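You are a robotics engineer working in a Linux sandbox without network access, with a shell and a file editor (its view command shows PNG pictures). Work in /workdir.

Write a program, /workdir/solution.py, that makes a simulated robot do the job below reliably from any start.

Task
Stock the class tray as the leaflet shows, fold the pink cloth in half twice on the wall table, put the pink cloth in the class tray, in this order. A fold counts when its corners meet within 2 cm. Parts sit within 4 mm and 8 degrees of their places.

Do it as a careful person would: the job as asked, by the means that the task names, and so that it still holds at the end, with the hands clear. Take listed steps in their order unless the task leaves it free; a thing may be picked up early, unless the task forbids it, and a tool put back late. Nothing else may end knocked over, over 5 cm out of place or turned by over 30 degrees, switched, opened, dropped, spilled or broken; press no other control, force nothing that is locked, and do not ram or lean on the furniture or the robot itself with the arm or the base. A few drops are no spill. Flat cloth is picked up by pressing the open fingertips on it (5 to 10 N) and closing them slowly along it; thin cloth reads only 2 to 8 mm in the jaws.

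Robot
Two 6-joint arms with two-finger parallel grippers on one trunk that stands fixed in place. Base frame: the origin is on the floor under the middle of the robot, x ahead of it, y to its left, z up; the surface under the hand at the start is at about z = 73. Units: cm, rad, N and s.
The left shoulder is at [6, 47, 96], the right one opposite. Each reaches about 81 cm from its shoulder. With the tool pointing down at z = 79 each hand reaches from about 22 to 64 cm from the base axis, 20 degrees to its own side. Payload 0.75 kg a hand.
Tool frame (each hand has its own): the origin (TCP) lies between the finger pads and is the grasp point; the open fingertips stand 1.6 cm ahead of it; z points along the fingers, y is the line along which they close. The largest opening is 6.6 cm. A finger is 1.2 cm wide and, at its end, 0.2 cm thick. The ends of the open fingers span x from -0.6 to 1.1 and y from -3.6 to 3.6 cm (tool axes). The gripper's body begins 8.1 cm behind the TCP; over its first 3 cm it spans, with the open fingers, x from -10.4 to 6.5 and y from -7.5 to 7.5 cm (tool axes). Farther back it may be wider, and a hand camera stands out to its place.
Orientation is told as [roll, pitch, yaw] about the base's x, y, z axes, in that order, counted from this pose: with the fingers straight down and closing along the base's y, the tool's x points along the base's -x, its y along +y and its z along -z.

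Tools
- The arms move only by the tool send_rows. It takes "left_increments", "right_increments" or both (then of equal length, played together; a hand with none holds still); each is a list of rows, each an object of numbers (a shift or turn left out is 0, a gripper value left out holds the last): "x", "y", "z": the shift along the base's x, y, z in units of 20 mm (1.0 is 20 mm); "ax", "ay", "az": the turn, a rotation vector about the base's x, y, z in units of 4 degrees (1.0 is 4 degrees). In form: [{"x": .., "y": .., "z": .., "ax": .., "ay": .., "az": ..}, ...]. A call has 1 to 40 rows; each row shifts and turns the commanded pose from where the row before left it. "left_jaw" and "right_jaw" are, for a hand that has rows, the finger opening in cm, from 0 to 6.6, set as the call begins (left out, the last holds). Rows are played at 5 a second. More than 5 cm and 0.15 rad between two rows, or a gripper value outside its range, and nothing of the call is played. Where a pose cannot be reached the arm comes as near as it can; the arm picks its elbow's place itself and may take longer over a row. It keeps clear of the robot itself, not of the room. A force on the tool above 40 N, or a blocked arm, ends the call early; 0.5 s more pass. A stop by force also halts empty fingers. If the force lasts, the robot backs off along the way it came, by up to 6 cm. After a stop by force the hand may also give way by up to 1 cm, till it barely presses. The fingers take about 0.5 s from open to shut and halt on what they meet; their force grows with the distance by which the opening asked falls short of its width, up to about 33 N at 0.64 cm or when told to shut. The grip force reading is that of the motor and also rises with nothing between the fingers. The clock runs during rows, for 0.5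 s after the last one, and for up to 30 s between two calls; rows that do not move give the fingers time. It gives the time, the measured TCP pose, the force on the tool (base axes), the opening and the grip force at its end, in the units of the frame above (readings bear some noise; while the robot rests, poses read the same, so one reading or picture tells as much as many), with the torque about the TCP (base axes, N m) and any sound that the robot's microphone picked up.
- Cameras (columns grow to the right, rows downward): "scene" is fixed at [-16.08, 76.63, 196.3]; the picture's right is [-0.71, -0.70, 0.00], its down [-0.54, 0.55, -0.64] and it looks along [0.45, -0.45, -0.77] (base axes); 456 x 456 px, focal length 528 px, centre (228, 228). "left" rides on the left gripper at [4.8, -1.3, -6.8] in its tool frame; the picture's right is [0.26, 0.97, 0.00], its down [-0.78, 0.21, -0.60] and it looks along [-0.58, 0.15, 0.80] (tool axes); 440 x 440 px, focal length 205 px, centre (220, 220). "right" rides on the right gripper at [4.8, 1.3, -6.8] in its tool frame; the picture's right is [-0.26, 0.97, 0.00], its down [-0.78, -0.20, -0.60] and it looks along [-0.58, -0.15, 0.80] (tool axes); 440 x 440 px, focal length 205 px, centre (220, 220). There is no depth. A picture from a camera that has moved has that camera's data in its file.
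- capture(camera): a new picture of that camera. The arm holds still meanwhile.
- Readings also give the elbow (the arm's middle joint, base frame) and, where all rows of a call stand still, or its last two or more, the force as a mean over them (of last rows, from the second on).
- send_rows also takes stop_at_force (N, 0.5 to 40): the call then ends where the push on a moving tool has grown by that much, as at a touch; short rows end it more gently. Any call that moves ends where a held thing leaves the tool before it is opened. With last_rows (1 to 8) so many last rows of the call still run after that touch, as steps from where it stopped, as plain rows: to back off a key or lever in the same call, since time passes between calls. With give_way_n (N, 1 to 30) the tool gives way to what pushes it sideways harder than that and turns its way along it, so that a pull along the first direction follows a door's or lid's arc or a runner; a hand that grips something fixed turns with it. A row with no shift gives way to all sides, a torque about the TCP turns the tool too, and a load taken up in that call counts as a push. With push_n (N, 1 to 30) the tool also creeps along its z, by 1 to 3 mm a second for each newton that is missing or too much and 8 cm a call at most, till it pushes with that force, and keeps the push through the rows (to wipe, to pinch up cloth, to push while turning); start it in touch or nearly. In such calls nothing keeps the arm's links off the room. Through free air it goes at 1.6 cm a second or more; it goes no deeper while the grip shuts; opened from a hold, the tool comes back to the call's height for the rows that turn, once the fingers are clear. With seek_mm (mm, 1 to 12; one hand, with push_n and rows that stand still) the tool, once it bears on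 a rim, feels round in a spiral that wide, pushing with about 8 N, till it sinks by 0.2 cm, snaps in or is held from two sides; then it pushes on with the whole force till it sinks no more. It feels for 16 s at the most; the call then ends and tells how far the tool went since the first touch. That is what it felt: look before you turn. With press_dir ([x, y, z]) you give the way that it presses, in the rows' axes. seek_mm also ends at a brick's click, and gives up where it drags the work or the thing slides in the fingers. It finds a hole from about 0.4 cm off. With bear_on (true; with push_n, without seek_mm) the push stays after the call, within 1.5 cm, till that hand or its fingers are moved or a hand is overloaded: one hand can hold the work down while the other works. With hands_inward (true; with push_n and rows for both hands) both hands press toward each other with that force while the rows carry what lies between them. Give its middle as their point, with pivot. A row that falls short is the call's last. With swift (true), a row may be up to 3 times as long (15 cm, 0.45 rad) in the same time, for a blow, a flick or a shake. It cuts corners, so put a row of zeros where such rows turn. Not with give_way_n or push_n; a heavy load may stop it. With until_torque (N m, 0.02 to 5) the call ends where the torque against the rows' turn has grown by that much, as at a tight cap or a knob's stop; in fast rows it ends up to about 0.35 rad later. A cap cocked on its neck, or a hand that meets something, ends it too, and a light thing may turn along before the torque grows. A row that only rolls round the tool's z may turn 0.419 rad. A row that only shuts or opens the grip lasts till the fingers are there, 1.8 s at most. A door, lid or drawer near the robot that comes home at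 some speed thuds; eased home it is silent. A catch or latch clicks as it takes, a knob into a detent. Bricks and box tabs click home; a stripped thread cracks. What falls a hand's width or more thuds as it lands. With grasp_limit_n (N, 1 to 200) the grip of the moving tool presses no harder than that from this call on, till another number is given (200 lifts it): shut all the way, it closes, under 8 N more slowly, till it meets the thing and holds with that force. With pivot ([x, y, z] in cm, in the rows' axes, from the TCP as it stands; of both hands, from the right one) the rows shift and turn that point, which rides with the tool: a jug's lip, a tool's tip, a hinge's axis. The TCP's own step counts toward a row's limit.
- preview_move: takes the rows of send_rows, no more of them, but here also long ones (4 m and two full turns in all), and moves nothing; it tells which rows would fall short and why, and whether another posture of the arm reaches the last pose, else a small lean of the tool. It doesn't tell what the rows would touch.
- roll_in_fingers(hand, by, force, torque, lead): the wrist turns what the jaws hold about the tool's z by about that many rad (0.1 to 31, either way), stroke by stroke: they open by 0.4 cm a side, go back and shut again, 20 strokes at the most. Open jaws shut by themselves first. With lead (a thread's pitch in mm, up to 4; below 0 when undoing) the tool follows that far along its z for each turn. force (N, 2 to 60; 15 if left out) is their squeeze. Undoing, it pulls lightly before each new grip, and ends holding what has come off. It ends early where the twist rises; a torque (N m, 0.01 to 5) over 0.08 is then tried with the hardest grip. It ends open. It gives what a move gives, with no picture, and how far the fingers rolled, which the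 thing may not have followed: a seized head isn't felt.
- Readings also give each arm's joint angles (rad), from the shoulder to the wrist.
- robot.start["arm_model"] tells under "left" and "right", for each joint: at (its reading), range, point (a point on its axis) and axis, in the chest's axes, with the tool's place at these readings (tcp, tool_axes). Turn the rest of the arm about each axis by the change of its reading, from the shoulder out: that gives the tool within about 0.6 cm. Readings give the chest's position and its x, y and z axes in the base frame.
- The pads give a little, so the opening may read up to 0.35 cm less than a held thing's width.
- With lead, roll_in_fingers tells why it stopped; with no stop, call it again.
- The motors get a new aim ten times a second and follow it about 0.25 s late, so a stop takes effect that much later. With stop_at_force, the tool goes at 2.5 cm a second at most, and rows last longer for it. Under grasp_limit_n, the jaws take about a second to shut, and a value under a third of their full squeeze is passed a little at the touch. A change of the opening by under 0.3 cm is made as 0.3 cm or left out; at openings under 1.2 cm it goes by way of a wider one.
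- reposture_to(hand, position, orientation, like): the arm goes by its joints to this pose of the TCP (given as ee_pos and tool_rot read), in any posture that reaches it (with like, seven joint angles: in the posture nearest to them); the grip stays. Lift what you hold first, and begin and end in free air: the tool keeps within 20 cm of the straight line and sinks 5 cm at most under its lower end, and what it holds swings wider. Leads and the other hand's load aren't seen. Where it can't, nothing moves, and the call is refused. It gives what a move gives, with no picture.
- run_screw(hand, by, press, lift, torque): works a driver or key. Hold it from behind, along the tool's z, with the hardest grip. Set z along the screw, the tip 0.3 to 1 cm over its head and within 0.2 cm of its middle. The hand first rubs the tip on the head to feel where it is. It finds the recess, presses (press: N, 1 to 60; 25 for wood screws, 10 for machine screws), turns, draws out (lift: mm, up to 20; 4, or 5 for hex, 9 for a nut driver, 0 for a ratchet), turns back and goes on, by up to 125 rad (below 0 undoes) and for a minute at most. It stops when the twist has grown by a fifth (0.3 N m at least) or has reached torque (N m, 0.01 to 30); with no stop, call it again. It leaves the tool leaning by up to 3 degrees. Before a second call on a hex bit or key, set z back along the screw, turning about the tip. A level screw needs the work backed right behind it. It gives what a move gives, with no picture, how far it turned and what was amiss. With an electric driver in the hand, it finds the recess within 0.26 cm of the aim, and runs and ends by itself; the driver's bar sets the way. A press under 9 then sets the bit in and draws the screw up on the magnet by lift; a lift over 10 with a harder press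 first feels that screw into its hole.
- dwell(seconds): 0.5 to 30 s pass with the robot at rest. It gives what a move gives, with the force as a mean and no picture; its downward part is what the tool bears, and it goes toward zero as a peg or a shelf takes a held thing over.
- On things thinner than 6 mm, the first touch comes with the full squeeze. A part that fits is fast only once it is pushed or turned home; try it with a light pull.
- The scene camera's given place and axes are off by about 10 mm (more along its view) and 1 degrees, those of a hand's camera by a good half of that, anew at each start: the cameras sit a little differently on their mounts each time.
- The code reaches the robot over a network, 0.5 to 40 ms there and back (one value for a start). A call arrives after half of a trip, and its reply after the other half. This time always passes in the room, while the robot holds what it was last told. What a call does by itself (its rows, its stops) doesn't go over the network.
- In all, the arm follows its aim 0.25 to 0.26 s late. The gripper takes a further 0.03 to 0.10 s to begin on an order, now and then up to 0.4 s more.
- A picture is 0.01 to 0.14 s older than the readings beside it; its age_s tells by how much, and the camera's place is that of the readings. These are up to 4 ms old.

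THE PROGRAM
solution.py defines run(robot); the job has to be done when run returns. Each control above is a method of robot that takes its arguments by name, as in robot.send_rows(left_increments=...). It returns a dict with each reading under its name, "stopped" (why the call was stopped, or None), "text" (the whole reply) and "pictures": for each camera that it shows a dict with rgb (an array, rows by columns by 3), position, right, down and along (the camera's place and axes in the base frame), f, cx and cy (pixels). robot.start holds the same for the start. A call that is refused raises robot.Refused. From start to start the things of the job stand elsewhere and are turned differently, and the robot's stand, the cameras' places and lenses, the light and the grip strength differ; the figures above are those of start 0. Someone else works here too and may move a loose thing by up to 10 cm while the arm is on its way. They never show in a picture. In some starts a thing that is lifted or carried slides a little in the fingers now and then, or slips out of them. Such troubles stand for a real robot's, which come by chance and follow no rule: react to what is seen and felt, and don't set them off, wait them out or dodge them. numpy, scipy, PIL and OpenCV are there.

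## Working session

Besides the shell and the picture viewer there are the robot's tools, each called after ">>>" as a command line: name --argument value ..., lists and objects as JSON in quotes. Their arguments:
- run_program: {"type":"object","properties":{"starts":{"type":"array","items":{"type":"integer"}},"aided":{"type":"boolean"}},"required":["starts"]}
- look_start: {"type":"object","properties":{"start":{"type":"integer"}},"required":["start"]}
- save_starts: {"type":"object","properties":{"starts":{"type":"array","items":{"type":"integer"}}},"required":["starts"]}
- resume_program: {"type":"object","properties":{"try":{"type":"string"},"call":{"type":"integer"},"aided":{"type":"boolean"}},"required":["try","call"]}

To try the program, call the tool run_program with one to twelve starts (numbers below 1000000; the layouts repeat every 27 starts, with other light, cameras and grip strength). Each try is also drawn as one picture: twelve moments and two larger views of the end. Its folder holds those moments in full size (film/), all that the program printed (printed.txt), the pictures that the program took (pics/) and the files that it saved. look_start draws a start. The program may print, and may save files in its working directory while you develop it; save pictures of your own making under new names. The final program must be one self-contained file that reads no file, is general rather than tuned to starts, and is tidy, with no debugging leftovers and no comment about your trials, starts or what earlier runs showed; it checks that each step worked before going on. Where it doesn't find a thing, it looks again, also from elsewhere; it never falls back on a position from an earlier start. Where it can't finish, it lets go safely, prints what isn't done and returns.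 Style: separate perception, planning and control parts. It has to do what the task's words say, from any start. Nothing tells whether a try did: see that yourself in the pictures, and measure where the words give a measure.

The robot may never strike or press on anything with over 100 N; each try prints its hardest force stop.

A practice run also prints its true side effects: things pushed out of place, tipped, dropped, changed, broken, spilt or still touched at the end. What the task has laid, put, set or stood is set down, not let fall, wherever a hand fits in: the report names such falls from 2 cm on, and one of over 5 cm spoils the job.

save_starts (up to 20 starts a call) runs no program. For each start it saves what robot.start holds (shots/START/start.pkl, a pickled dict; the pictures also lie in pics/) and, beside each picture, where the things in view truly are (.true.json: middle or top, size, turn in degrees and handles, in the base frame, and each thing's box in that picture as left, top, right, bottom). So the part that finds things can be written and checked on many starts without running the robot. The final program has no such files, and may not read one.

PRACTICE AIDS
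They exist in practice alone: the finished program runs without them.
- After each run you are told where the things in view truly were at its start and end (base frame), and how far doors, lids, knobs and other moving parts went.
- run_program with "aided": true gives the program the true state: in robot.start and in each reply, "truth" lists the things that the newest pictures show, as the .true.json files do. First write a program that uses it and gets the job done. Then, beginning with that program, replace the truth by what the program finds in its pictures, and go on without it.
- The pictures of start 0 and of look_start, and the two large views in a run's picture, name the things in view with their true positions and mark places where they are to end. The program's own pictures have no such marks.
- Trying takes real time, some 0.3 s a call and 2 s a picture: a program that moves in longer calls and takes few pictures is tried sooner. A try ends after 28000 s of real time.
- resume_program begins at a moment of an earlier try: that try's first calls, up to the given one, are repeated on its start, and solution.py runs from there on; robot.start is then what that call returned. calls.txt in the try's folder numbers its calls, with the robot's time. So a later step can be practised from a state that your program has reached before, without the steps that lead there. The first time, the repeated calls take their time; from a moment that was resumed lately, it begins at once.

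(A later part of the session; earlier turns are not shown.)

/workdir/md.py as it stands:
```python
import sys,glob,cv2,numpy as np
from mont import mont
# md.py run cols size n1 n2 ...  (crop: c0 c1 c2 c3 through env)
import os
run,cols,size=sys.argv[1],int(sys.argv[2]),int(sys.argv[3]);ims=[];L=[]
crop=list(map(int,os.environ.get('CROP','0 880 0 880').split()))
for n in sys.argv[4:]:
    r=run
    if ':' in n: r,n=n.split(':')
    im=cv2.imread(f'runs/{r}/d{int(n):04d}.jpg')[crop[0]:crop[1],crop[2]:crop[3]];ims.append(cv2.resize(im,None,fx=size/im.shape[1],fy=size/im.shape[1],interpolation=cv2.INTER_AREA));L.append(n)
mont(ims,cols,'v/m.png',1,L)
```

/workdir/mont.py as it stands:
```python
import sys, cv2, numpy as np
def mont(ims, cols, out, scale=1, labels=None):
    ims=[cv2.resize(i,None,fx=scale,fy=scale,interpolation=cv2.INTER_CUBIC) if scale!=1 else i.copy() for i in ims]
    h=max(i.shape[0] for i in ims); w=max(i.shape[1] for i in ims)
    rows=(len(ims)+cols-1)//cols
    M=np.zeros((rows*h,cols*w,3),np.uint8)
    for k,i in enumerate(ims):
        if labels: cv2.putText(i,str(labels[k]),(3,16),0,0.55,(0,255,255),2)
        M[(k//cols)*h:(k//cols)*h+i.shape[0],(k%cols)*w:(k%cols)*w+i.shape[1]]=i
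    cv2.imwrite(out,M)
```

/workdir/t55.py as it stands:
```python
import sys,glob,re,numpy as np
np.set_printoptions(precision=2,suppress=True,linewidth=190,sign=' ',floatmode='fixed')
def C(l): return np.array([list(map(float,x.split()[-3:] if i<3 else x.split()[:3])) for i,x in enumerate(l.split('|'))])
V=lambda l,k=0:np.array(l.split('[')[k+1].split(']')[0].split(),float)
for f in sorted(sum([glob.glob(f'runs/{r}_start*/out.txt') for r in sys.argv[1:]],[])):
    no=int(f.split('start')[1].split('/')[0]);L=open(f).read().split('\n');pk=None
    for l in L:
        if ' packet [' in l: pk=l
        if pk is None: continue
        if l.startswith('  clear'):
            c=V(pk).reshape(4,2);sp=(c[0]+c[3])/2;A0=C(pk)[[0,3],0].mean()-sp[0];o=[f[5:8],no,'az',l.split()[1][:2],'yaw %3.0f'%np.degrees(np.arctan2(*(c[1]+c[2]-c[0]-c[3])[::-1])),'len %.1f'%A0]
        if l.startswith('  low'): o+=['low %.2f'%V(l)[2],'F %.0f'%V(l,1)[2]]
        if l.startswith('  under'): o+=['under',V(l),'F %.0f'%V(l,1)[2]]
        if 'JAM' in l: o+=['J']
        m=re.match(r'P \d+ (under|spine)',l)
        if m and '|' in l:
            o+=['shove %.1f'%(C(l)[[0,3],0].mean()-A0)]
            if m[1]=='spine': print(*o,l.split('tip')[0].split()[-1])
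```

>>> run_program --starts '[1023,1022,1001,1004,1025,1007,1010,1017,1020,1024,1019,1012]' --aided true

```text
start 1023: the program ran to its end; ended at 882 s after 663 calls; force stops 0; side effects: none; picture: runs/089_start1023/film.png
truly, at the start (base frame, cm): class tray middle [59.7, -28.8, 76.4], turned -95.0 degrees; ribbon spool middle [47.3, 52.9, 73.9], turned -26.0 degrees; ribbon spool middle [39.4, 45.4, 74.5], turned 57.0 degrees; ribbon spool middle [69.4, 40.0, 74.2], turned 102.0 degrees; ribbon spool middle [55.0, 37.4, 74.5], turned 150.0 degrees; ribbon spool middle [40.5, 32.7, 74.5], turned -29.0 degrees; stamen tube middle [62.1, 44.9, 77.0], turned -171.0 degrees; stamen tube middle [67.3, 51.2, 76.4], turned 8.0 degrees; stamen tube middle [38.8, 38.6, 77.0], turned 28.0 degrees; stamen tube middle [63.2, 25.6, 76.4], turned -12.0 degrees; tint pot middle [49.4, 26.6, 74.3], turned 2.0 degrees; tint pot middle [73.3, 50.7, 75.1], turned -178.0 degrees; pink cloth middle [50.7, 6.5, 73.1], its own corners [[36.8, 23.0, 73.1], [36.7, -10.2, 73.1], [64.4, -9.6, 73.1], [64.6, 22.5, 73.1]], 98% lying open; wall table top [56.1, 5.0, 73.0], turned -90.0 degrees; class tray top [54.0, -28.3, 73.5], turned -95.0 degrees; parts board middle [52.2, 39.5, 74.1], turned -90.0 degrees
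truly, at the end (base frame, cm): class tray middle [59.6, -28.8, 76.4], turned -95.0 degrees; ribbon spool middle [73.7, -22.3, 74.7], turned -86.0 degrees; ribbon spool middle [72.3, -37.8, 74.7], turned -13.0 degrees; ribbon spool middle [73.8, -22.2, 76.5], turned 123.0 degrees; ribbon spool middle [72.3, -37.8, 76.5], turned 30.0 degrees; ribbon spool middle [73.8, -22.2, 78.3], turned -48.0 degrees; stamen tube middle [68.4, -22.6, 77.2], turned 119.0 degrees; stamen tube middle [68.0, -27.2, 77.2], turned -52.0 degrees; stamen tube middle [67.6, -31.9, 77.2], turned 8.0 degrees; stamen tube middle [67.2, -36.4, 77.2], turned -53.0 degrees; tint pot middle [73.8, -27.8, 75.9], turned 139.0 degrees; tint pot middle [73.3, -32.3, 75.9], turned 137.0 degrees; pink cloth middle [54.2, -28.5, 74.0], its own corners [[62.7, -21.9, 73.7], [62.2, -21.9, 73.6], [62.0, -24.5, 73.6], [61.0, -20.7, 73.6]], 27% lying open; wall table top [56.1, 5.0, 73.0], turned -90.0 degrees; class tray top [53.9, -28.3, 73.5], turned -95.0 degrees; parts board middle [52.2, 39.5, 74.1], turned -90.0 degrees
The tray is stocked and the folded cloth lies in it.

start 1022: the program ran to its end; ended at 960 s after 722 calls; force stops 0; side effects: none; picture: runs/089_start1022/film.png
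truly, at the start (base frame, cm): class tray middle [55.7, -20.7, 76.4], turned -91.0 degrees; ribbon spool middle [69.5, 57.5, 74.3], turned 158.0 degrees; ribbon spool middle [49.0, 54.2, 74.5], turned 179.0 degrees; ribbon spool middle [42.8, 47.9, 74.5], turned 98.0 degrees; ribbon spool middle [74.3, 46.3, 73.9], turned -63.0 degrees; ribbon spool middle [35.3, 39.9, 74.2], turned -149.0 degrees; stamen tube middle [62.2, 34.5, 76.4], turned 38.0 degrees; stamen tube middle [55.9, 35.6, 76.4], turned -157.0 degrees; stamen tube middle [50.5, 36.3, 76.4], turned -178.0 degrees; stamen tube middle [57.7, 48.9, 77.0], turned 56.0 degrees; tint pot middle [38.9, 63.0, 75.1], turned -73.0 degrees; tint pot middle [43.8, 35.3, 75.1], turned -28.0 degrees; pink cloth middle [51.1, 11.5, 73.1], its own corners [[37.4, 28.2, 73.1], [36.9, -5.0, 73.1], [64.6, -4.8, 73.1], [65.2, 27.3, 73.1]], 100% lying open; wall table top [56.1, 15.0, 73.0], turned -90.0 degrees; class tray top [49.9, -20.6, 73.5], turned -91.0 degrees
truly, at the end (base frame, cm): class tray middle [55.3, -20.9, 76.4], turned -92.0 degrees; ribbon spool middle [69.0, -13.5, 74.7], turned 49.0 degrees; ribbon spool middle [68.5, -29.0, 74.7], turned 70.0 degrees; ribbon spool middle [69.0, -13.5, 76.5], turned 37.0 degrees; ribbon spool middle [68.6, -29.1, 76.5], turned 161.0 degrees; ribbon spool middle [69.0, -13.5, 78.3], turned -29.0 degrees; stamen tube middle [63.6, -14.2, 77.2], turned -12.0 degrees; stamen tube middle [63.5, -18.9, 77.2], turned 154.0 degrees; stamen tube middle [63.4, -23.4, 77.2], turned 131.0 degrees; stamen tube middle [63.2, -28.0, 77.2], turned -13.0 degrees; tint pot middle [69.3, -19.2, 75.9], turned -163.0 degrees; tint pot middle [69.2, -23.5, 75.9], turned -18.0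 degrees; pink cloth middle [49.5, -20.9, 73.8], its own corners [[56.7, -13.0, 73.7], [56.8, -14.0, 73.7], [56.6, -14.3, 73.6], [56.8, -13.4, 73.8]], 26% lying open; wall table top [56.1, 15.0, 73.0], turned -90.0 degrees; class tray top [49.5, -20.7, 73.5], turned -92.0 degrees; parts board middle [52.9, 49.6, 74.1], turned -91.0 degrees
The tray is stocked and the folded cloth lies in it.

start 1001: the program ran to its end; ended at 977 s after 730 calls; force stops 0; side effects: none; picture: runs/089_start1001/film.png
truly, at the start (base frame, cm): class tray middle [57.0, -24.6, 76.4], turned -87.0 degrees; ribbon spool middle [52.1, 56.9, 73.9], turned 166.0 degrees; ribbon spool middle [74.0, 44.2, 73.9], turned -91.0 degrees; ribbon spool middle [38.1, 32.3, 73.9], turned -172.0 degrees; ribbon spool middle [50.8, 49.8, 74.5], turned 129.0 degrees; ribbon spool middle [72.7, 52.5, 73.9], turned -101.0 degrees; stamen tube middle [74.0, 36.9, 76.4], turned 88.0 degrees; stamen tube middle [34.1, 54.3, 76.4], turned -94.0 degrees; stamen tube middle [52.4, 30.9, 76.4], turned -92.0 degrees; stamen tube middle [66.8, 39.8, 77.0], turned 174.0 degrees; tint pot middle [63.2, 31.4, 75.1], turned 22.0 degrees; tint pot middle [40.2, 46.0, 75.7], turned -87.0 degrees; pink cloth middle [48.8, 8.4, 73.1], its own corners [[35.8, 25.7, 73.1], [33.9, -7.5, 73.1], [61.6, -8.4, 73.1], [63.6, 23.6, 73.1]], 100% lying open; wall table top [56.0, 10.0, 73.0], turned -90.0 degrees; class tray top [51.2, -24.9, 73.5], turned -87.0 degrees; leaflet middle [73.5, 11.5, 87.7], turned -90.0 degrees
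truly, at the end (base frame, cm): class tray middle [56.4, -24.7, 76.4], turned -87.0 degrees; ribbon spool middle [69.5, -16.2, 74.7], turned 65.0 degrees; ribbon spool middle [70.3, -31.8, 74.7], turned 117.0 degrees; ribbon spool middle [69.5, -16.2, 76.5], turned -163.0 degrees; ribbon spool middle [70.2, -31.8, 76.5], turned -6.0 degrees; ribbon spool middle [69.5, -16.2, 78.3], turned -161.0 degrees; stamen tube middle [64.2, -17.4, 77.2], turned -75.0 degrees; stamen tube middle [64.5, -22.0, 77.2], turned -45.0 degrees; stamen tube middle [64.7, -26.6, 77.2], turned -121.0 degrees; stamen tube middle [64.9, -31.2, 77.2], turned 124.0 degrees; tint pot middle [70.3, -21.8, 75.9], turned -59.0 degrees; tint pot middle [70.4, -26.2, 75.9], turned -89.0 degrees; pink cloth middle [49.8, -24.9, 73.8], its own corners [[54.8, -16.0, 73.8], [55.5, -16.3, 73.7], [55.7, -16.9, 73.6], [55.1, -16.1, 73.8]], 26% lying open; wall table top [56.0, 10.0, 73.0], turned -90.0 degrees; class tray top [50.6, -25.0, 73.5], turned -87.0 degrees; parts board middle [52.2, 44.5, 74.1], turned -90.0 degrees
The tray is stocked and the folded cloth lies in it.

start 1004: the program ran to its end; ended at 973 s after 754 calls; force stops 0; side effects: none; picture: runs/089_start1004/film.png
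truly, at the start (base frame, cm): class tray middle [58.0, -25.3, 76.4], turned -87.0 degrees; ribbon spool middle [48.1, 50.5, 74.5], turned 157.0 degrees; ribbon spool middle [74.6, 40.5, 73.9], turned -40.0 degrees; ribbon spool middle [45.7, 31.8, 73.9], turned 47.0 degrees; ribbon spool middle [59.6, 52.3, 74.5], turned -175.0 degrees; ribbon spool middle [69.0, 53.4, 74.3], turned 155.0 degrees; stamen tube middle [54.6, 30.7, 76.4], turned 79.0 degrees; stamen tube middle [53.0, 41.4, 77.0], turned -12.0 degrees; stamen tube middle [42.0, 58.5, 73.8], turned 0.0 degrees; stamen tube middle [54.5, 48.4, 77.0], turned 117.0 degrees; tint pot middle [57.1, 42.2, 75.7], turned -116.0 degrees; tint pot middle [47.6, 57.7, 75.1], turned 47.0 degrees; pink cloth middle [46.7, 11.4, 73.1], its own corners [[32.8, 27.9, 73.1], [32.8, -5.3, 73.1], [60.4, -4.7, 73.1], [60.6, 27.4, 73.1]], 98% lying open; wall table top [56.1, 10.0, 73.0], turned -90.0 degrees; class tray top [52.3, -25.6, 73.5], turned -87.0 degrees; parts board middle [52.2, 44.5, 74.1], turned -90.0 degrees
truly, at the end (base frame, cm): class tray middle [56.9, -25.5, 76.4], turned -88.0 degrees; ribbon spool middle [70.1, -17.3, 74.7], turned 8.0 degrees; ribbon spool middle [70.6, -32.8, 74.7], turned -77.0 degrees; ribbon spool middle [70.1, -17.2, 76.5], turned -61.0 degrees; ribbon spool middle [70.6, -32.9, 76.5], turned 101.0 degrees; ribbon spool middle [70.1, -17.2, 78.3], turned 105.0 degrees; stamen tube middle [64.8, -18.3, 77.2], turned 40.0 degrees; stamen tube middle [65.0, -22.9, 77.2], turned -62.0 degrees; stamen tube middle [65.2, -27.5, 77.2], turned -74.0 degrees; stamen tube middle [65.3, -32.1, 77.2], turned 33.0 degrees; tint pot middle [70.8, -22.9, 75.9], turned -168.0 degrees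; tint pot middle [70.9, -27.3, 75.9], turned 11.0 degrees; pink cloth middle [49.9, -25.8, 73.7], its own corners [[54.7, -16.5, 73.7], [55.0, -17.0, 73.6], [55.1, -17.7, 73.6], [55.2, -16.9, 73.8]], 26% lying open; wall table top [56.1, 10.0, 73.0], turned -90.0 degrees; class tray top [51.1, -25.7, 73.5], turned -88.0 degrees; parts board middle [52.2, 44.5, 74.1], turned -90.0 degrees
The tray is stocked and the folded cloth lies in it.

start 1025: the program ran to its end; ended at 953 s after 726 calls; force stops 0; side effects: none; picture: runs/089_start1025/film.png
truly, at the start (base frame, cm): class tray middle [59.5, -29.4, 76.4], turned -95.0 degrees; ribbon spool middle [57.5, 26.5, 73.9], turned -118.0 degrees; ribbon spool middle [72.4, 49.5, 73.9], turned -97.0 degrees; ribbon spool middle [39.5, 28.2, 74.2], turned 97.0 degrees; ribbon spool middle [47.3, 50.2, 74.3], turned -70.0 degrees; ribbon spool middle [41.4, 37.4, 74.5], turned 109.0 degrees; stamen tube middle [74.2, 31.2, 76.4], turned -163.0 degrees; stamen tube middle [76.5, 41.1, 76.4], turned -103.0 degrees; stamen tube middle [69.9, 34.7, 76.4], turned -160.0 degrees; stamen tube middle [48.7, 33.4, 77.0], turned 89.0 degrees; tint pot middle [65.1, 53.9, 75.1], turned 109.0 degrees; tint pot middle [59.9, 46.8, 75.7], turned 98.0 degrees; pink cloth middle [46.7, 1.2, 73.1], its own corners [[32.4, 17.4, 73.1], [33.2, -15.8, 73.1], [60.8, -14.6, 73.1], [60.2, 17.5, 73.1]], 99% lying open; wall table top [56.1, 5.0, 73.0], turned -90.0 degrees; class tray top [53.7, -29.0, 73.5], turned -95.0 degrees; leaflet middle [71.5, 6.4, 87.7], turned -90.0 degrees
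truly, at the end (base frame, cm): class tray middle [59.2, -29.4, 76.4], turned -95.0 degrees; ribbon spool middle [73.3, -22.7, 74.7], turned -148.0 degrees; ribbon spool middle [73.3, -22.8, 76.5], turned 138.0 degrees; ribbon spool middle [72.0, -38.3, 76.5], turned 39.0 degrees; ribbon spool middle [73.4, -22.7, 78.3], turned 99.0 degrees; stamen tube middle [68.0, -23.2, 77.2], turned -132.0 degrees; stamen tube middle [67.6, -27.7, 77.2], turned -124.0 degrees; stamen tube middle [67.2, -32.4, 77.2], turned 131.0 degrees; stamen tube middle [66.8, -37.0, 77.2], turned 39.0 degrees; tint pot middle [73.4, -28.4, 75.9], turned 59.0 degrees; tint pot middle [73.0, -32.7, 75.9], turned 47.0 degrees; pink cloth middle [52.6, -29.6, 73.7], its own corners [[59.1, -21.6, 73.8], [59.4, -21.7, 73.7], [59.1, -22.1, 73.6], [59.3, -22.2, 73.8]], 26% lying open; wall table top [56.1, 5.0, 73.0], turned -90.0 degrees; class tray top [53.5, -28.9, 73.5], turned -95.0 degrees; parts board middle [52.2, 39.5, 74.1], turned -90.0 degrees; leaflet middle [71.5, 6.4, 87.7], turned -90.0 degrees
The tray is stocked and the folded cloth lies in it.

start 1007: the program ran to its end; ended at 937 s after 701 calls; force stops 0; side effects: none; picture: runs/089_start1007/film.png
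truly, at the start (base frame, cm): class tray middle [51.4, -34.0, 76.4], turned -88.0 degrees; ribbon spool middle [33.2, 46.8, 73.9], turned -4.0 degrees; ribbon spool middle [39.4, 37.7, 74.5], turned -78.0 degrees; ribbon spool middle [50.1, 23.2, 74.2], turned 14.0 degrees; ribbon spool middle [44.4, 49.2, 73.9], turned 100.0 degrees; ribbon spool middle [51.2, 31.5, 74.5], turned 122.0 degrees; stamen tube middle [28.8, 40.1, 76.4], turned 18.0 degrees; stamen tube middle [34.4, 28.7, 77.0], turned -81.0 degrees; stamen tube middle [68.0, 40.3, 76.4], turned -100.0 degrees; stamen tube middle [33.6, 38.5, 77.0], turned 139.0 degrees; tint pot middle [44.3, 30.5, 75.7], turned 82.0 degrees; tint pot middle [38.6, 27.1, 75.7], turned -45.0 degrees; pink cloth middle [44.7, -2.9, 73.1], its own corners [[29.9, 12.8, 73.1], [31.7, -20.3, 73.1], [59.3, -18.2, 73.1], [57.7, 13.8, 73.1]], 99% lying open; wall table top [51.0, 0.0, 73.0], turned -90.0 degrees; parts board middle [47.2, 34.5, 74.1], turned -90.0 degrees; leaflet middle [67.0, 1.2, 87.7], turned -91.0 degrees
truly, at the end (base frame, cm): class tray middle [50.7, -34.2, 76.4], turned -88.0 degrees; ribbon spool middle [63.9, -25.9, 74.7], turned 158.0 degrees; ribbon spool middle [64.4, -41.5, 74.7], turned -105.0 degrees; ribbon spool middle [63.9, -25.9, 76.5], turned -47.0 degrees; ribbon spool middle [64.5, -41.5, 76.5], turned 21.0 degrees; ribbon spool middle [63.8, -25.9, 78.3], turned 4.0 degrees; stamen tube middle [58.6, -27.0, 77.2], turned -18.0 degrees; stamen tube middle [58.8, -31.6, 77.2], turned -149.0 degrees; stamen tube middle [58.9, -36.2, 77.2], turned -179.0 degrees; stamen tube middle [59.1, -40.8, 77.2], turned 50.0 degrees; tint pot middle [64.6, -31.5, 75.9], turned 21.0 degrees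; tint pot middle [64.7, -35.8, 75.9], turned -103.0 degrees; pink cloth middle [44.5, -35.2, 73.7], its own corners [[50.2, -26.7, 73.8], [50.6, -26.7, 73.7], [50.5, -27.0, 73.6], [50.4, -27.2, 73.8]], 26% lying open; wall table top [51.0, 0.0, 73.0], turned -90.0 degrees; class tray top [44.9, -34.4, 73.5], turned -88.0 degrees; parts board middle [47.2, 34.5, 74.1], turned -90.0 degrees
The tray is stocked and the folded cloth lies in it.

start 1010: the program ran to its end; ended at 890 s after 671 calls; force stops 0; side effects: none; picture: runs/089_start1010/film.png
truly, at the start (base frame, cm): class tray middle [49.5, -26.5, 76.4], turned -91.0 degrees; ribbon spool middle [32.8, 58.9, 73.9], turned -67.0 degrees; ribbon spool middle [41.3, 57.9, 73.9], turned 71.0 degrees; ribbon spool middle [29.8, 48.5, 74.2], turned 97.0 degrees; ribbon spool middle [67.4, 44.4, 73.9], turned 115.0 degrees; ribbon spool middle [36.9, 45.5, 74.5], turned -173.0 degrees; stamen tube middle [56.1, 43.2, 77.0], turned -44.0 degrees; stamen tube middle [46.2, 46.2, 77.0], turned 144.0 degrees; stamen tube middle [61.6, 50.9, 77.0], turned -179.0 degrees; stamen tube middle [47.2, 30.2, 76.4], turned 177.0 degrees; tint pot middle [32.6, 31.5, 74.3], turned -171.0 degrees; tint pot middle [56.9, 56.0, 75.1], turned -115.0 degrees; pink cloth middle [44.3, 8.7, 73.1], its own corners [[29.0, 24.0, 73.1], [31.8, -9.1, 73.1], [59.3, -6.2, 73.1], [56.8, 25.8, 73.1]], 99% lying open; wall table top [51.0, 10.0, 73.0], turned -90.0 degrees; class tray top [43.7, -26.4, 73.5], turned -91.0 degrees; parts board middle [47.2, 44.5, 74.1], turned -90.0 degrees
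truly, at the end (base frame, cm): class tray middle [49.1, -26.7, 76.4], turned -91.0 degrees; ribbon spool middle [62.7, -19.0, 74.7], turned -67.0 degrees; ribbon spool middle [62.5, -34.6, 74.7], turned 2.0 degrees; ribbon spool middle [62.7, -19.0, 76.5], turned -174.0 degrees; ribbon spool middle [62.5, -34.7, 76.5], turned 4.0 degrees; ribbon spool middle [62.6, -19.0, 78.3], turned 39.0 degrees; stamen tube middle [57.3, -19.9, 77.2], turned -134.0 degrees; stamen tube middle [57.3, -24.5, 77.2], turned 84.0 degrees; stamen tube middle [57.2, -29.1, 77.2], turned 81.0 degrees; stamen tube middle [57.2, -33.7, 77.2], turned 105.0 degrees; tint pot middle [63.2, -24.6, 75.9], turned -138.0 degrees; tint pot middle [63.0, -29.1, 75.9], turned -166.0 degrees; pink cloth middle [43.1, -26.7, 73.8], its own corners [[50.3, -19.3, 73.7], [50.1, -18.9, 73.7], [50.0, -20.1, 73.6], [50.3, -19.7, 73.8]], 26% lying open; wall table top [51.0, 10.0, 73.0], turned -90.0 degrees; class tray top [43.3, -26.6, 73.5], turned -91.0 degrees; parts board middle [47.2, 44.5, 74.1], turned -90.0 degrees
The tray is stocked and the folded cloth lies in it.

start 1017: the program ran to its end; ended at 899 s after 687 calls; force stops 0; side effects: none; picture: runs/089_start1017/film.png
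truly, at the start (base frame, cm): class tray middle [52.3, -29.8, 76.4], turned -91.0 degrees; ribbon spool middle [38.0, 36.5, 74.5], turned 149.0 degrees; ribbon spool middle [74.6, 44.7, 73.9], turned -104.0 degrees; ribbon spool middle [49.1, 38.6, 74.5], turned 146.0 degrees; ribbon spool middle [59.4, 51.8, 73.9], turned 61.0 degrees; ribbon spool middle [51.6, 50.2, 74.3], turned 81.0 degrees; stamen tube middle [43.4, 47.1, 77.0], turned -29.0 degrees; stamen tube middle [39.9, 48.8, 77.0], turned -74.0 degrees; stamen tube middle [62.0, 25.5, 76.4], turned -161.0 degrees; stamen tube middle [58.9, 45.7, 77.0], turned -159.0 degrees; tint pot middle [54.3, 26.8, 75.1], turned 7.0 degrees; tint pot middle [45.7, 31.2, 75.7], turned 83.0 degrees; pink cloth middle [48.2, 2.9, 73.1], its own corners [[35.2, 20.2, 73.1], [33.4, -13.0, 73.1], [61.0, -13.9, 73.1], [62.9, 18.2, 73.1]], 99% lying open; wall table top [56.0, 5.0, 73.0], turned -90.0 degrees; class tray top [46.6, -29.8, 73.5], turned -91.0 degrees; parts board middle [52.2, 39.5, 74.1], turned -90.0 degrees
truly, at the end (base frame, cm): class tray middle [51.9, -29.9, 76.4], turned -91.0 degrees; ribbon spool middle [65.5, -22.4, 74.7], turned 80.0 degrees; ribbon spool middle [65.2, -37.9, 74.7], turned -134.0 degrees; ribbon spool middle [65.5, -22.4, 76.5], turned 65.0 degrees; ribbon spool middle [65.2, -38.0, 76.5], turned 14.0 degrees; ribbon spool middle [65.5, -22.3, 78.3], turned -80.0 degrees; stamen tube middle [60.2, -23.1, 77.2], turned -66.0 degrees; stamen tube middle [60.1, -27.8, 77.2], turned -102.0 degrees; stamen tube middle [60.0, -32.3, 77.2], turned 149.0 degrees; stamen tube middle [60.0, -37.0, 77.2], turned 126.0 degrees; tint pot middle [65.9, -28.0, 75.9], turned -23.0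 degrees; tint pot middle [65.8, -32.3, 75.9], turned 31.0 degrees; pink cloth middle [45.6, -30.3, 73.8], its own corners [[52.3, -22.1, 73.8], [52.2, -22.6, 73.6], [52.2, -23.3, 73.6], [52.3, -22.4, 73.9]], 25% lying open; wall table top [56.0, 5.0, 73.0], turned -90.0 degrees; class tray top [46.1, -29.8, 73.5], turned -91.0 degrees; parts board middle [52.2, 39.5, 74.1], turned -90.0 degrees
The tray is stocked and the folded cloth lies in it.

start 1020: the program ran to its end; ended at 932 s after 687 calls; force stops 0; side effects: none; picture: runs/089_start1020/film.png
truly, at the start (base frame, cm): class tray middle [46.9, -35.1, 76.4], turned -93.0 degrees; ribbon spool middle [43.5, 44.2, 74.5], turned -116.0 degrees; ribbon spool middle [33.1, 39.2, 74.5], turned -145.0 degrees; ribbon spool middle [42.4, 27.8, 74.5], turned 129.0 degrees; ribbon spool middle [30.4, 47.1, 73.9], turned 1.0 degrees; ribbon spool middle [52.9, 35.0, 74.5], turned 77.0 degrees; stamen tube middle [32.2, 28.6, 77.0], turned 81.0 degrees; stamen tube middle [70.7, 38.6, 76.4], turned -105.0 degrees; stamen tube middle [67.0, 29.3, 76.4], turned 47.0 degrees; stamen tube middle [53.0, 40.2, 77.0], turned 66.0 degrees; tint pot middle [68.0, 34.2, 75.1], turned 178.0 degrees; tint pot middle [53.1, 46.5, 75.1], turned 90.0 degrees; pink cloth middle [44.2, 4.1, 73.1], its own corners [[28.7, 19.2, 73.1], [32.0, -13.9, 73.1], [59.5, -10.6, 73.1], [56.4, 21.4, 73.1]], 99% lying open; wall table top [51.0, 0.0, 73.0], turned -90.0 degrees; parts board middle [47.2, 34.5, 74.1], turned -90.0 degrees; leaflet middle [68.6, 0.8, 87.7], turned -91.0 degrees
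truly, at the end (base frame, cm): class tray middle [46.5, -35.1, 76.4], turned -93.0 degrees; ribbon spool middle [60.3, -28.0, 74.7], turned 104.0 degrees; ribbon spool middle [59.6, -43.6, 74.7], turned 155.0 degrees; ribbon spool middle [60.4, -28.0, 76.5], turned 78.0 degrees; ribbon spool middle [59.5, -43.6, 76.5], turned -9.0 degrees; ribbon spool middle [60.4, -28.0, 78.3], turned -44.0 degrees; stamen tube middle [55.0, -28.6, 77.2], turned 31.0 degrees; stamen tube middle [54.8, -33.2, 77.2], turned -124.0 degrees; stamen tube middle [54.5, -37.8, 77.2], turned -23.0 degrees; stamen tube middle [54.3, -42.4, 77.2], turned -7.0 degrees; tint pot middle [60.6, -33.6, 75.9], turned 176.0 degrees; tint pot middle [60.3, -38.0, 75.9], turned 49.0 degrees; pink cloth middle [40.1, -35.4, 73.7], its own corners [[47.0, -27.7, 73.8], [47.1, -27.5, 73.7], [46.9, -28.4, 73.6], [47.1, -28.2, 73.9]], 26% lying open; wall table top [51.0, 0.0, 73.0], turned -90.0 degrees; class tray top [40.8, -34.8, 73.5], turned -93.0 degrees; parts board middle [47.2, 34.5, 74.1], turned -90.0 degrees
The tray is stocked and the folded cloth lies in it.

start 1024: the program ran to its end; ended at 926 s after 692 calls; force stops 0; side effects: none; picture: runs/089_start1024/film.png
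truly, at the start (base frame, cm): class tray middle [55.2, -39.7, 76.4], turned 82.0 degrees; ribbon spool middle [52.3, 19.5, 74.4], turned 72.0 degrees; ribbon spool middle [34.2, 30.0, 74.5], turned -138.0 degrees; ribbon spool middle [69.3, 24.6, 73.9], turned -137.0 degrees; ribbon spool middle [54.1, 29.6, 74.5], turned -49.0 degrees; ribbon spool middle [36.1, 37.9, 74.5], turned 73.0 degrees; stamen tube middle [43.1, 31.1, 77.0], turned 43.0 degrees; stamen tube middle [64.7, 42.3, 76.4], turned 96.0 degrees; stamen tube middle [71.6, 30.6, 76.4], turned -115.0 degrees; stamen tube middle [52.7, 38.8, 77.0], turned 120.0 degrees; tint pot middle [69.7, 37.6, 75.1], turned 103.0 degrees; tint pot middle [46.1, 36.6, 75.7], turned -96.0 degrees; pink cloth middle [45.7, -3.5, 73.1], its own corners [[31.8, 13.0, 73.1], [31.7, -20.2, 73.1], [59.4, -19.6, 73.1], [59.6, 12.5, 73.1]], 98% lying open; wall table top [51.0, -5.0, 73.0], turned -90.0 degrees; class tray top [60.9, -40.5, 73.5], turned 82.0 degrees; parts board middle [47.2, 29.5, 74.1], turned -90.0 degrees
truly, at the end (base frame, cm): class tray middle [54.6, -39.6, 76.4], turned 82.0 degrees; ribbon spool middle [40.1, -45.5, 74.7], turned 64.0 degrees; ribbon spool middle [42.3, -30.0, 74.7], turned 150.0 degrees; ribbon spool middle [40.1, -45.5, 76.5], turned 103.0 degrees; ribbon spool middle [42.2, -30.0, 76.5], turned -118.0 degrees; ribbon spool middle [40.2, -45.5, 78.3], turned 3.0 degrees; stamen tube middle [45.5, -45.3, 77.2], turned -37.0 degrees; stamen tube middle [46.2, -40.8, 77.2], turned 34.0 degrees; stamen tube middle [46.7, -36.2, 77.2], turned 115.0 degrees; stamen tube middle [47.4, -31.6, 77.2], turned 59.0 degrees; tint pot middle [40.4, -39.8, 75.9], turned 141.0 degrees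; tint pot middle [41.0, -35.5, 75.9], turned 174.0 degrees; pink cloth middle [59.2, -40.7, 73.8], its own corners [[65.9, -32.8, 73.8], [66.0, -33.0, 73.7], [66.4, -33.7, 73.6], [66.1, -33.1, 73.9]], 26% lying open; wall table top [51.0, -5.0, 73.0], turned -90.0 degrees; class tray top [60.3, -40.4, 73.5], turned 82.0 degrees; parts board middle [47.2, 29.5, 74.1], turned -90.0 degrees
The tray is stocked and the folded cloth lies in it.

start 1019: the program ran to its end; ended at 952 s after 689 calls; force stops 0; side effects: none; picture: runs/089_start1019/film.png
truly, at the start (base frame, cm): class tray middle [53.2, -34.8, 76.4], turned -93.0 degrees; ribbon spool middle [34.8, 26.1, 74.2], turned 153.0 degrees; ribbon spool middle [48.9, 35.2, 74.5], turned 79.0 degrees; ribbon spool middle [39.2, 42.6, 74.5], turned 102.0 degrees; ribbon spool middle [73.6, 44.1, 73.9], turned 168.0 degrees; ribbon spool middle [47.8, 23.9, 74.3], turned -23.0 degrees; stamen tube middle [72.7, 36.9, 76.4], turned -61.0 degrees; stamen tube middle [71.1, 33.3, 73.8], turned -91.0 degrees; stamen tube middle [73.7, 26.7, 76.4], turned -142.0 degrees; stamen tube middle [55.3, 46.6, 76.4], turned 119.0 degrees; tint pot middle [47.0, 47.8, 75.1], turned -88.0 degrees; tint pot middle [62.1, 46.7, 74.3], turned -178.0 degrees; pink cloth middle [48.7, -1.6, 73.1], its own corners [[37.5, 16.9, 73.1], [32.3, -15.9, 73.1], [59.7, -19.7, 73.1], [64.9, 12.0, 73.1]], 99% lying open; wall table top [56.0, 0.0, 73.0], turned -90.0 degrees; class tray top [47.5, -34.5, 73.5], turned -93.0 degrees; parts board middle [52.2, 34.5, 74.1], turned -90.0 degrees
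truly, at the end (base frame, cm): class tray middle [53.4, -34.9, 76.4], turned -93.0 degrees; ribbon spool middle [67.3, -28.0, 74.7], turned -96.0 degrees; ribbon spool middle [66.4, -43.5, 74.7], turned 19.0 degrees; ribbon spool middle [67.3, -28.0, 76.5], turned 23.0 degrees; ribbon spool middle [66.4, -43.5, 76.5], turned 40.0 degrees; ribbon spool middle [67.3, -28.0, 78.3], turned -43.0 degrees; stamen tube middle [61.9, -28.5, 77.2], turned -110.0 degrees; stamen tube middle [61.7, -33.1, 77.2], turned -105.0 degrees; stamen tube middle [61.4, -37.7, 77.2], turned -120.0 degrees; stamen tube middle [61.1, -42.3, 77.2], turned 58.0 degrees; tint pot middle [67.4, -33.6, 75.9], turned -169.0 degrees; tint pot middle [67.2, -38.0, 75.9], turned -56.0 degrees; pink cloth middle [46.4, -34.5, 73.8], its own corners [[52.4, -25.7, 73.7], [52.8, -26.5, 73.7], [52.9, -26.9, 73.6], [52.7, -26.3, 73.8]], 26% lying open; wall table top [56.0, 0.0, 73.0], turned -90.0 degrees; class tray top [47.6, -34.6, 73.5], turned -93.0 degrees; parts board middle [51.9, 34.5, 74.1], turned -90.0 degrees
The tray is stocked and the folded cloth lies in it.

start 1012: the program ran to its end; ended at 993 s after 754 calls; force stops 0; side effects: none; picture: runs/089_start1012/film.png
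truly, at the start (base frame, cm): class tray middle [49.8, -35.0, 76.4], turned -93.0 degrees; ribbon spool middle [53.2, 26.9, 74.5], turned -4.0 degrees; ribbon spool middle [38.9, 22.3, 73.9], turned 3.0 degrees; ribbon spool middle [31.1, 46.6, 73.9], turned 155.0 degrees; ribbon spool middle [31.3, 27.0, 74.4], turned 111.0 degrees; ribbon spool middle [33.9, 35.4, 74.5], turned -179.0 degrees; stamen tube middle [39.1, 35.0, 77.0], turned 158.0 degrees; stamen tube middle [41.8, 42.7, 77.0], turned -175.0 degrees; stamen tube middle [48.2, 41.3, 77.0], turned -66.0 degrees; stamen tube middle [67.5, 32.1, 76.4], turned -87.0 degrees; tint pot middle [69.3, 43.5, 75.1], turned -131.0 degrees; tint pot middle [65.2, 28.9, 74.3], turned 94.0 degrees; pink cloth middle [42.9, -2.8, 73.1], its own corners [[29.1, 13.8, 73.1], [28.8, -19.4, 73.1], [56.5, -19.0, 73.1], [56.9, 13.1, 73.1]], 100% lying open; wall table top [51.0, 0.0, 73.0], turned -90.0 degrees; class tray top [44.1, -34.7, 73.5], turned -93.0 degrees; parts board middle [47.2, 34.5, 74.1], turned -90.0 degrees
truly, at the end (base frame, cm): class tray middle [49.3, -34.9, 76.4], turned -94.0 degrees; ribbon spool middle [63.2, -28.1, 74.7], turned -24.0 degrees; ribbon spool middle [62.2, -43.6, 74.7], turned -8.0 degrees; ribbon spool middle [63.2, -28.0, 76.5], turned 34.0 degrees; ribbon spool middle [62.2, -43.6, 76.5], turned -179.0 degrees; ribbon spool middle [63.2, -28.1, 78.3], turned 112.0 degrees; stamen tube middle [57.9, -28.6, 77.2], turned 77.0 degrees; stamen tube middle [57.6, -33.1, 77.2], turned 115.0 degrees; stamen tube middle [57.3, -37.8, 77.2], turned 127.0 degrees; stamen tube middle [57.0, -42.4, 77.2], turned -154.0 degrees; tint pot middle [63.3, -33.7, 75.9], turned 127.0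 degrees; tint pot middle [63.1, -38.0, 75.9], turned 168.0 degrees; pink cloth middle [42.3, -34.4, 73.8], its own corners [[49.1, -26.5, 73.7], [48.5, -26.3, 73.7], [48.3, -27.1, 73.6], [49.1, -26.7, 73.8]], 27% lying open; wall table top [51.0, 0.0, 73.0], turned -90.0 degrees; class tray top [43.5, -34.5, 73.5], turned -94.0 degrees; parts board middle [47.2, 34.5, 74.1], turned -90.0 degrees
The tray is stocked and the folded cloth lies in it.
```

```bash
cd /workdir && python t55.py 089; python t47.py 089; grep -h -c TROUBLE runs/089_*/out.txt | tr '\n' ' '; grep -E 'TROUBLE|STOP|NONE' runs/089_*/out.txt | cut -c1-150 | head -50
```

```text
089 1001 az 12 yaw   2 len 16.1 low 0.09 F 5 under [ 0.03 -0.11 -0.18] F 6 shove 1.5 shove 2.1 0.00
089 1001 az 14 yaw   1 len 16.1 low -0.05 F 5 under [-0.10  0.17 -0.09] F 6 shove 0.0 shove 0.1 0.41
089 1004 az 19 yaw  -3 len 16.9 low 0.33 F 8 under [-0.72  0.47  0.33] F 10 shove 0.5 shove 2.5 0.00
089 1004 az 22 yaw  -2 len 16.7 low 0.35 F 9 under [-0.68  0.56  0.37] F 10 shove 0.8 shove 2.4 0.00
089 1004 az 27 yaw  -2 len 16.7 low 0.39 F 10 under [-0.63  0.43  0.38] F 9 shove -0.0 shove 0.1 0.35
089 1007 az 14 yaw  -1 len 15.1 low 0.19 F 6 under [-0.40  0.23  0.17] F 9 shove 1.2 shove 2.4 0.19
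089 1007 az 17 yaw   0 len 14.8 low 0.21 F 7 under [-0.42  0.32  0.16] F 10 shove 0.0 shove 0.4 0.24
089 1010 az 12 yaw   4 len 15.7 low 0.23 F 8 under [-0.54  0.49  0.21] F 8 shove 0.0 shove 0.2 0.23
089 1012 az 12 yaw  -2 len 16.2 low 0.17 F 6 under [-0.39  0.26  0.15] F 7 shove -0.0 shove 0.6 0.26
089 1017 az 12 yaw   3 len 16.4 low 0.19 F 9 under [-0.49  0.36  0.20] F 10 shove -0.0 shove 0.4 0.35
089 1019 az 14 yaw  -0 len 16.7 low 0.14 F 4 under [-0.53  0.14 -0.12] F 8 shove -0.0 shove 0.5 0.42
089 1020 az 12 yaw  -1 len 15.0 low 0.19 F 9 under [-0.85  0.49  0.18] F 11 shove -0.0 shove 0.3 0.22
089 1020 az 12 yaw  -1 len 14.8 low 0.18 F 11 under [-0.71  0.50  0.18] F 12 shove -0.0 shove 0.3 0.22
089 1020 az 12 yaw  -0 len 14.8 low 0.19 F 9 under [-0.65  0.46  0.19] F 11 shove 0.0 shove 0.3 0.22
089 1022 az 12 yaw   5 len 16.2 low 0.13 F 7 under [-0.74  0.43  0.11] F 7 shove 0.9 shove 2.2 0.00
089 1022 az 12 yaw   7 len 15.7 low 0.15 F 7 under [-0.31  0.18  0.11] F 6 shove -0.0 shove 0.3 0.25
089 1023 az 12 yaw  13 len 14.7 low -0.14 F 6 under [-0.10 -0.09 -0.20] F 6 shove 0.1 shove 0.2 0.23
089 1024 az 12 yaw  -1 len 16.6 low -0.04 F 9 under [-0.11 -0.03 -0.04] F 10 shove 0.0 shove 0.1 0.23
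089 1025 az 12 yaw  -2 len 15.7 low 0.11 F 5 under [-0.54  0.33  0.10] F 6 shove 0.7 shove 1.9 0.21
089 1025 az 17 yaw  -2 len 15.9 low 0.10 F 6 under [-0.46  0.38  0.12] F 7 shove -0.0 shove 0.1 0.23
089_1001 1 hang [ 12.3  12.4  12.1  11.9] strip [-0.2 -0.3] x [ 0.3 -0.1 -0.5] y [-0.1  0.1 -0.4] 0.9 tray [ 0.1 -0.2 -0.8] [-0.3  0.4  0.6] 1.3 0.41
089_1004 1 hang [ 12.3  12.6  12.9  11.8] strip [-0.4 -0.1] x [ 0.4 -0.5 -0.7] y [-0.3  0.4 -0.4] 1.1 tray [ 0.4 -0.1 -0.8] [-0.5 -0.2 -0.1] 1.3 0.35
089_1007 1 hang [ 12.3  12.4  12.6  12.4] strip [-0.3  0.1] x [ 0.7 -0.2  0.5] y [-0.3  0.3 -0.2] 1.1 tray [ 0.5  0.5  0.2] [-0.2  0.2  0.1] 0.5 0.24
089_1010 1 hang [ 12.0  12.6  12.7  12.6] strip [-0.1 -0.2] x [ 0.4 -0.8 -0.9] y [-0.1  0.3 -0.1] 1.3 tray [ 0.4  0.8 -0.4] [ 0.0 -0.2 -0.3] 1.2 0.23
089_1012 1 hang [ 12.7  12.8  12.4  12.2] strip [ 0.3  0.1] x [ 0.0  0.1  0.0] y [ 0.2 -0.2 -0.7] 0.9 tray [ 0.2  0.4 -0.4] [ 0.0 -0.6 -0.8] 1.0 0.26
089_1017 1 hang [ 12.5  12.5  12.6  12.5] strip [-0.2 -0.1] x [ 0.7 -0.7 -0.5] y [-0.1  0.6 -0.3] 1.6 tray [ 0.3 -0.2 -0.9] [ 0.0 -0.1 -0.1] 1.2 0.35
089_1019 1 hang [ 12.3  12.4  12.6  12.5] strip [-0.5  0.2] x [ 0.7 -0.5 -0.2] y [-0.4  0.5 -0.2] 1.5 tray [ 0.6 -0.2 -0.6] [-0.3  0.1  0.2] 1.3 0.42
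089_1020 1 hang [ 11.9  12.6  12.2  12.5] strip [-0.2 -0.2] x [ 0.5  0.0  0.0] y [-0.2 -0.3 -0.6] 0.6 tray [ 0.5  0.7 -0.2] [-0.1  0.0 -0.2] 0.9 0.22
089_1022 1 hang [ 12.7  12.7  12.6  12.3] strip [ 0.0  0.3] x [ 0.6 -0.6 -0.8] y [-0.1  0.7  0.0] 1.4 tray [ 0.4 -0.6 -0.9] [-0.1  0.0 -0.2] 1.3 0.25
089_1023 1 hang [ 11.8  12.5  12.2  12.1] strip [ 1.8  0.0] x [-0.5 -1.6 -2.4] y [ 1.7  1.4  0.9] 2.6 tray [-1.2 -1.2 -3.8] [ 1.7  1.2  1.0] 3.9 0.23
089_1024 1 hang [ 12.5  12.7  12.5  12.4] strip [-0.3  0.1] x [ 0.5  0.3  0.3] y [-0.2  0.1 -0.2] 0.5 tray [ 0.3  0.1 -0.6] [-0.2 -0.1  0.3] 1.0 0.23
089_1025 1 hang [ 12.4  12.4  12.6  12.5] strip [-0.4  0.1] x [ 0.8  1.2  1.3] y [-0.3 -0.5 -1.1] 1.7 tray [ 0.6  0.5  0.1] [-0.2  0.1 -0.2] 0.6 0.23
2 2 1 0 1 1 0 2 1 0 0 1 runs/089_start1001/out.txt:TROUBLE 398 black tube the black tube is not where it was
runs/089_start1001/out.txt:TROUBLE scoop
runs/089_start1004/out.txt:TROUBLE scoop
runs/089_start1004/out.txt:TROUBLE scoop
runs/089_start1007/out.txt:TROUBLE scoop
runs/089_start1012/out.txt:TROUBLE 497 cream tube the cream tube is not where it was
runs/089_start1017/out.txt:TROUBLE 210 white spool the fingers did not get hold of the white spool
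runs/089_start1020/out.txt:TROUBLE scoop
runs/089_start1020/out.txt:TROUBLE scoop
runs/089_start1022/out.txt:TROUBLE scoop
runs/089_start1025/out.txt:TROUBLE scoop
```

```bash
cd /workdir && sed -n '/DONE grey\|DONE pink stamen/,$p' runs/089_start1023/out.txt | tail -62 | cut -c1-230
```

```text
  524 held [ 66.73 -37.14  78.05] fit 0.86 0.05 [1.43 0.01 3.04] t-e [0.37 0.74 0.55] 0
    REL tube [-0.07 -0.04  0.4 ] [59.6, -28.8] -95.00 0.78
  PECK tube [-0.08  0.01 -0.96] IN [-8.9 -0.1  3.2]
  lower [-0.04  0.01  0.18] [3.2 1.2 4.2]
  528 seated [ 66.72 -37.13  76.71] fit 0.64 [-0.04  0.   -0.01] 0.63 t-e [0.48 0.73 0.49] 0
    REL tube [ 0.07 -0.02  0.31] [59.6, -28.8] -95.00 0.72
DONE pink tube 528 664.30
KEPT 528
  cloth [ 38.24 -10.46  65.5  -11.8   67.1   21.26  39.86  23.46] 39.9 23.9 73.1 | 38.5 -9.9 73.1 | 66.1 -10.8 73.1 | 67.6 21.9 73.1 spread 43.5
  pressed [(array([0.16, 0.13, 0.15]), 8.2), (array([-0.03,  0.07, -0.33]), 8.3)] (array([-7.16,  0.6 ,  0.  ]), array([-5.54, -0.6 , -0.  ]))
  slid [(array([-6.54,  0.94,  0.14]), 6.6), (array([-5.41, -0.31, -0.28]), 6.3)]
  cloth [ 32.94 -10.65  60.03 -10.66  60.42  22.47  33.11  23.01] 33.2 23.3 73.1 | 33.1 -10.1 73.2 | 60.6 -9.7 73.1 | 60.7 22.8 73.1 spread 42.9
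  561 aim [  nan   nan   nan   nan  0.31 -0.1   0.02  0.28] T 33.2 23.3 73.1 | 33.1 -10.1 73.2 | 60.6 -9.7 73.1 | 60.7 22.8 73.1 spread 42.9
  564 aim [ 0.02 -0.02 -0.12  0.01 -0.63 -0.42  0.3  -0.26] T 33.2 23.3 73.1 | 33.1 -10.1 73.2 | 60.6 -9.7 73.1 | 60.7 22.8 73.1 spread 42.9
  tilt [-1.18, -1.24]
  tilt [-0.49, -0.77]
  tilt [0.03, -0.25]
  tilt [-0.03, 0.15]
  tilt [-0.03, -0.03]
  grab [(array([0.15, 0.38, 0.14]), 0.21, 0), (array([-0.03, -0.03, -0.38]), 0.19, 0)]
P pinch 3.20 [ 1.7 -1.3  1.4 -1.9]
P tent [0.19, 0.19] [0.22 0.21]
  led [(array([-0.14, -0.07, -0.19]), 0.21), (array([-0.32,  0.09, -0.07]), 0.19)]
P 584 f1 0.4 17.3 -11.9 | -0.7 -16.3 -12.1 | 0.2 -16.1 -12.0 | 1.3 16.6 -12.6 spread 33.6 0.21 tip [ 0.32 15.61 -0.06]
  led [(array([0.05, 0.14, 0.08]), 0.21), (array([ 0.57, -0.56, -0.27]), 0.19)]
P 586 f1 16.5 2.4 -12.0 | -17.0 1.7 -11.4 | -16.3 -1.2 -12.1 | 16.3 2.0 -12.2 spread 33.5 0.21 tip [15.42  1.17  0.18]
  LOST AIM left [-0.08 -1.19  1.42 -3.29 -0.41  3.02] [ 0.76  1.18  0.9  -1.12  0.47  1.72]
  led [(array([-0.26, -0.65, -0.21]), 0.21), (array([ 0.23, -0.05, -0.61]), 0.19)]
P 588 f1 16.7 12.8 -0.9 | -16.7 12.2 -0.8 | -16.0 11.5 -1.0 | 16.7 11.1 -0.9 spread 33.4 0.21 tip [15.42  0.52  0.2 ]
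  LOST AIM left [ 0.71 -2.55 -1.23  2.81 -0.41 -2.29] [ 0.77  1.05  1.12 -1.35  0.46  1.97]
  596 strip [29.62 -0.05 63.96  1.09 63.31 15.41 29.88 14.47] T 63.2 16.2 73.1 | 29.9 14.7 72.8 | 30.8 14.5 72.7 | 63.3 14.4 73.1 spread 33.4
  missing -0.35
  scoop 0
P 601 under 31.2 2.3 0.1 | -1.1 -0.2 3.6 | 0.3 -0.2 2.5 | 31.3 0.5 0.1 spread 32.6 5.97 tip [-0.04 -4.64  2.63] miss [-0.07 -0.03 -0.07]
P 606 shut 31.1 2.2 0.1 | -1.8 0.1 3.3 | -0.4 -0.1 2.7 | 31.2 0.4 0.1 spread 33.2 0.21 tip [-0.34 -2.75  1.02]
  LOST AIM right [-0.42 -2.17 -2.39 -4.82  0.73  4.72] [0.97 0.38 1.77 0.84 0.43 1.5 ]
  led [(array([-0.23, -0.29,  0.23]), 0.21), (array([-1.02,  0.04, -0.27]), 0.19)]
  led [(array([-0.48, -0.33,  0.04]), 0.21), (array([-0.02,  0.08, -0.02]), 0.19)]
  610 free end [52.43 15.85] T 52.4 16.6 73.1 | 44.6 13.5 84.4 | 44.1 13.1 83.8 | 52.6 14.8 73.1 spread 14.1
  led [(array([-0.19, -0.25,  0.01]), 0.21), (array([-0.03,  0.16,  0.09]), 0.21)]
  613 corner [52.42 15.87  0.69  0.26 53.44  2.05  1.5   0.26] T 52.4 16.6 73.1 | 49.2 15.4 77.3 | 49.1 14.7 77.2 | 52.7 14.8 73.1 spread 5.6
  616 corner [52.76 16.2   0.38  0.4  54.27  2.19  0.92  0.4 ] T 52.7 16.9 73.1 | 49.9 15.6 77.3 | 49.7 14.9 77.2 | 53.0 15.2 73.1 spread 5.5
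  619 corner [53.08 16.64  0.29  0.42 55.12  2.66  0.84  0.42] T 53.0 17.4 73.1 | 50.3 16.0 77.3 | 50.1 15.3 77.2 | 53.3 15.6 73.1 spread 5.4
P 621 closed -0.1 1.3 -0.0 | -2.4 -0.3 4.2 | -2.7 -1.0 4.1 | 0.4 -0.5 -0.0 spread 5.4 0.21 tip [-3.06 -3.91  2.19]
P 631 done -0.1 1.3 -0.0 | -1.2 1.0 1.8 | -2.0 0.5 2.0 | 0.4 -0.4 -0.0 spread 3.3 1.50 tip [-2.57  0.6  11.69]
  634 packet [40.35  0.4  56.29  3.46 53.01 17.07 36.56 13.7 ] T 53.0 17.9 73.1 | 51.9 17.6 74.9 | 51.1 17.1 75.1 | 53.5 16.2 73.1 spread 3.3
  636 packet [40.4   0.35 56.32  3.53 52.85 17.52 36.75 13.5 ] T 53.0 17.9 73.1 | 51.9 17.6 74.9 | 51.1 17.1 75.1 | 53.5 16.2 73.1 spread 3.3
packet size [0.02 0.17]
DONE fold 636
KEPT 636
  clear 12.00 2.28 [ 1.26  1.03  1.15 -1.18  0.83  0.28]
  low [-0.13 -0.06 -0.14] [ -4.8 -13.3   5.8]
  under [-0.1  -0.09 -0.2 ] [ -8.2 -16.8   5.9]
P 641 under 14.6 11.0 -0.0 | 13.5 10.7 1.7 | 12.7 10.2 1.9 | 15.0 9.3 -0.0 spread 3.1 6.59 tip [4.03 0.79 2.4 ]
P 648 spine 14.7 11.0 -0.0 | 13.6 10.8 1.7 | 12.7 10.3 1.9 | 15.1 9.3 -0.0 spread 3.2 0.23 tip [2.95 1.05 1.66]
P 651 stow 6.4 18.1 3.1 | 6.5 17.9 3.1 | 5.3 17.0 5.4 | 6.4 20.2 2.9 spread 4.2 0.23 tip [ 1.77 18.91 17.7 ]
P 653 stow 9.2 7.0 0.7 | 8.7 7.0 0.6 | 8.5 4.4 0.6 | 7.4 8.2 0.6 spread 4.0 0.23 tip [-0.41 -6.06  1.49]
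  659 packet [ 45.27 -35.6   58.84 -39.69    nan    nan    nan    nan] T 62.7 -21.9 73.7 | 62.2 -21.9 73.6 | 62.0 -24.5 73.6 | 61.0 -20.7 73.6 spread 3.9
  661 packet [ 45.34 -35.88  58.78 -39.83  62.87 -21.92  49.29 -18.69] T 62.7 -21.9 73.7 | 62.2 -21.9 73.6 | 62.0 -24.5 73.6 | 61.0 -20.7 73.6 spread 3.9
stowed [-13.19  -7.68   0.56 -10.35   2.95   7.86 -10.86   9.81] 62.7 -21.9 73.7 | 62.2 -21.9 73.6 | 62.0 -24.5 73.6 | 61.0 -20.7 73.6 spread 3.9
DONE stow 661
end 663 881.70 1263.39 40.19
```

```bash
cd /workdir && ls runs/089_start1023/ | grep '^d0[56]' | tr '\n' ' '; python md.py x 4 440 089_start1023:584 089_start1023:586 089_start1023:588 089_start1023:596 089_start1023:601 089_start1023:606 089_start1023:607 089_start1023:610 089_start1023:613 089_start1023:621 089_start1023:622 089_start1023:636
```

```text
d0502.jpg d0509.jpg d0511.jpg d0518.jpg d0520.jpg d0522.jpg d0524.jpg d0528.jpg d0561.jpg d0564.jpg d0579.jpg d0584.jpg d0586.jpg d0588.jpg d0596.jpg d0601.jpg d0606.jpg d0607.jpg d0610.jpg d0613.jpg d0616.jpg d0619.jpg d0621.jpg d0622.jpg d0631.jpg d0634.jpg d0636.jpg d0641.jpg d0648.jpg d0651.jpg d0653.jpg d0659.jpg d0661.jpg 
```

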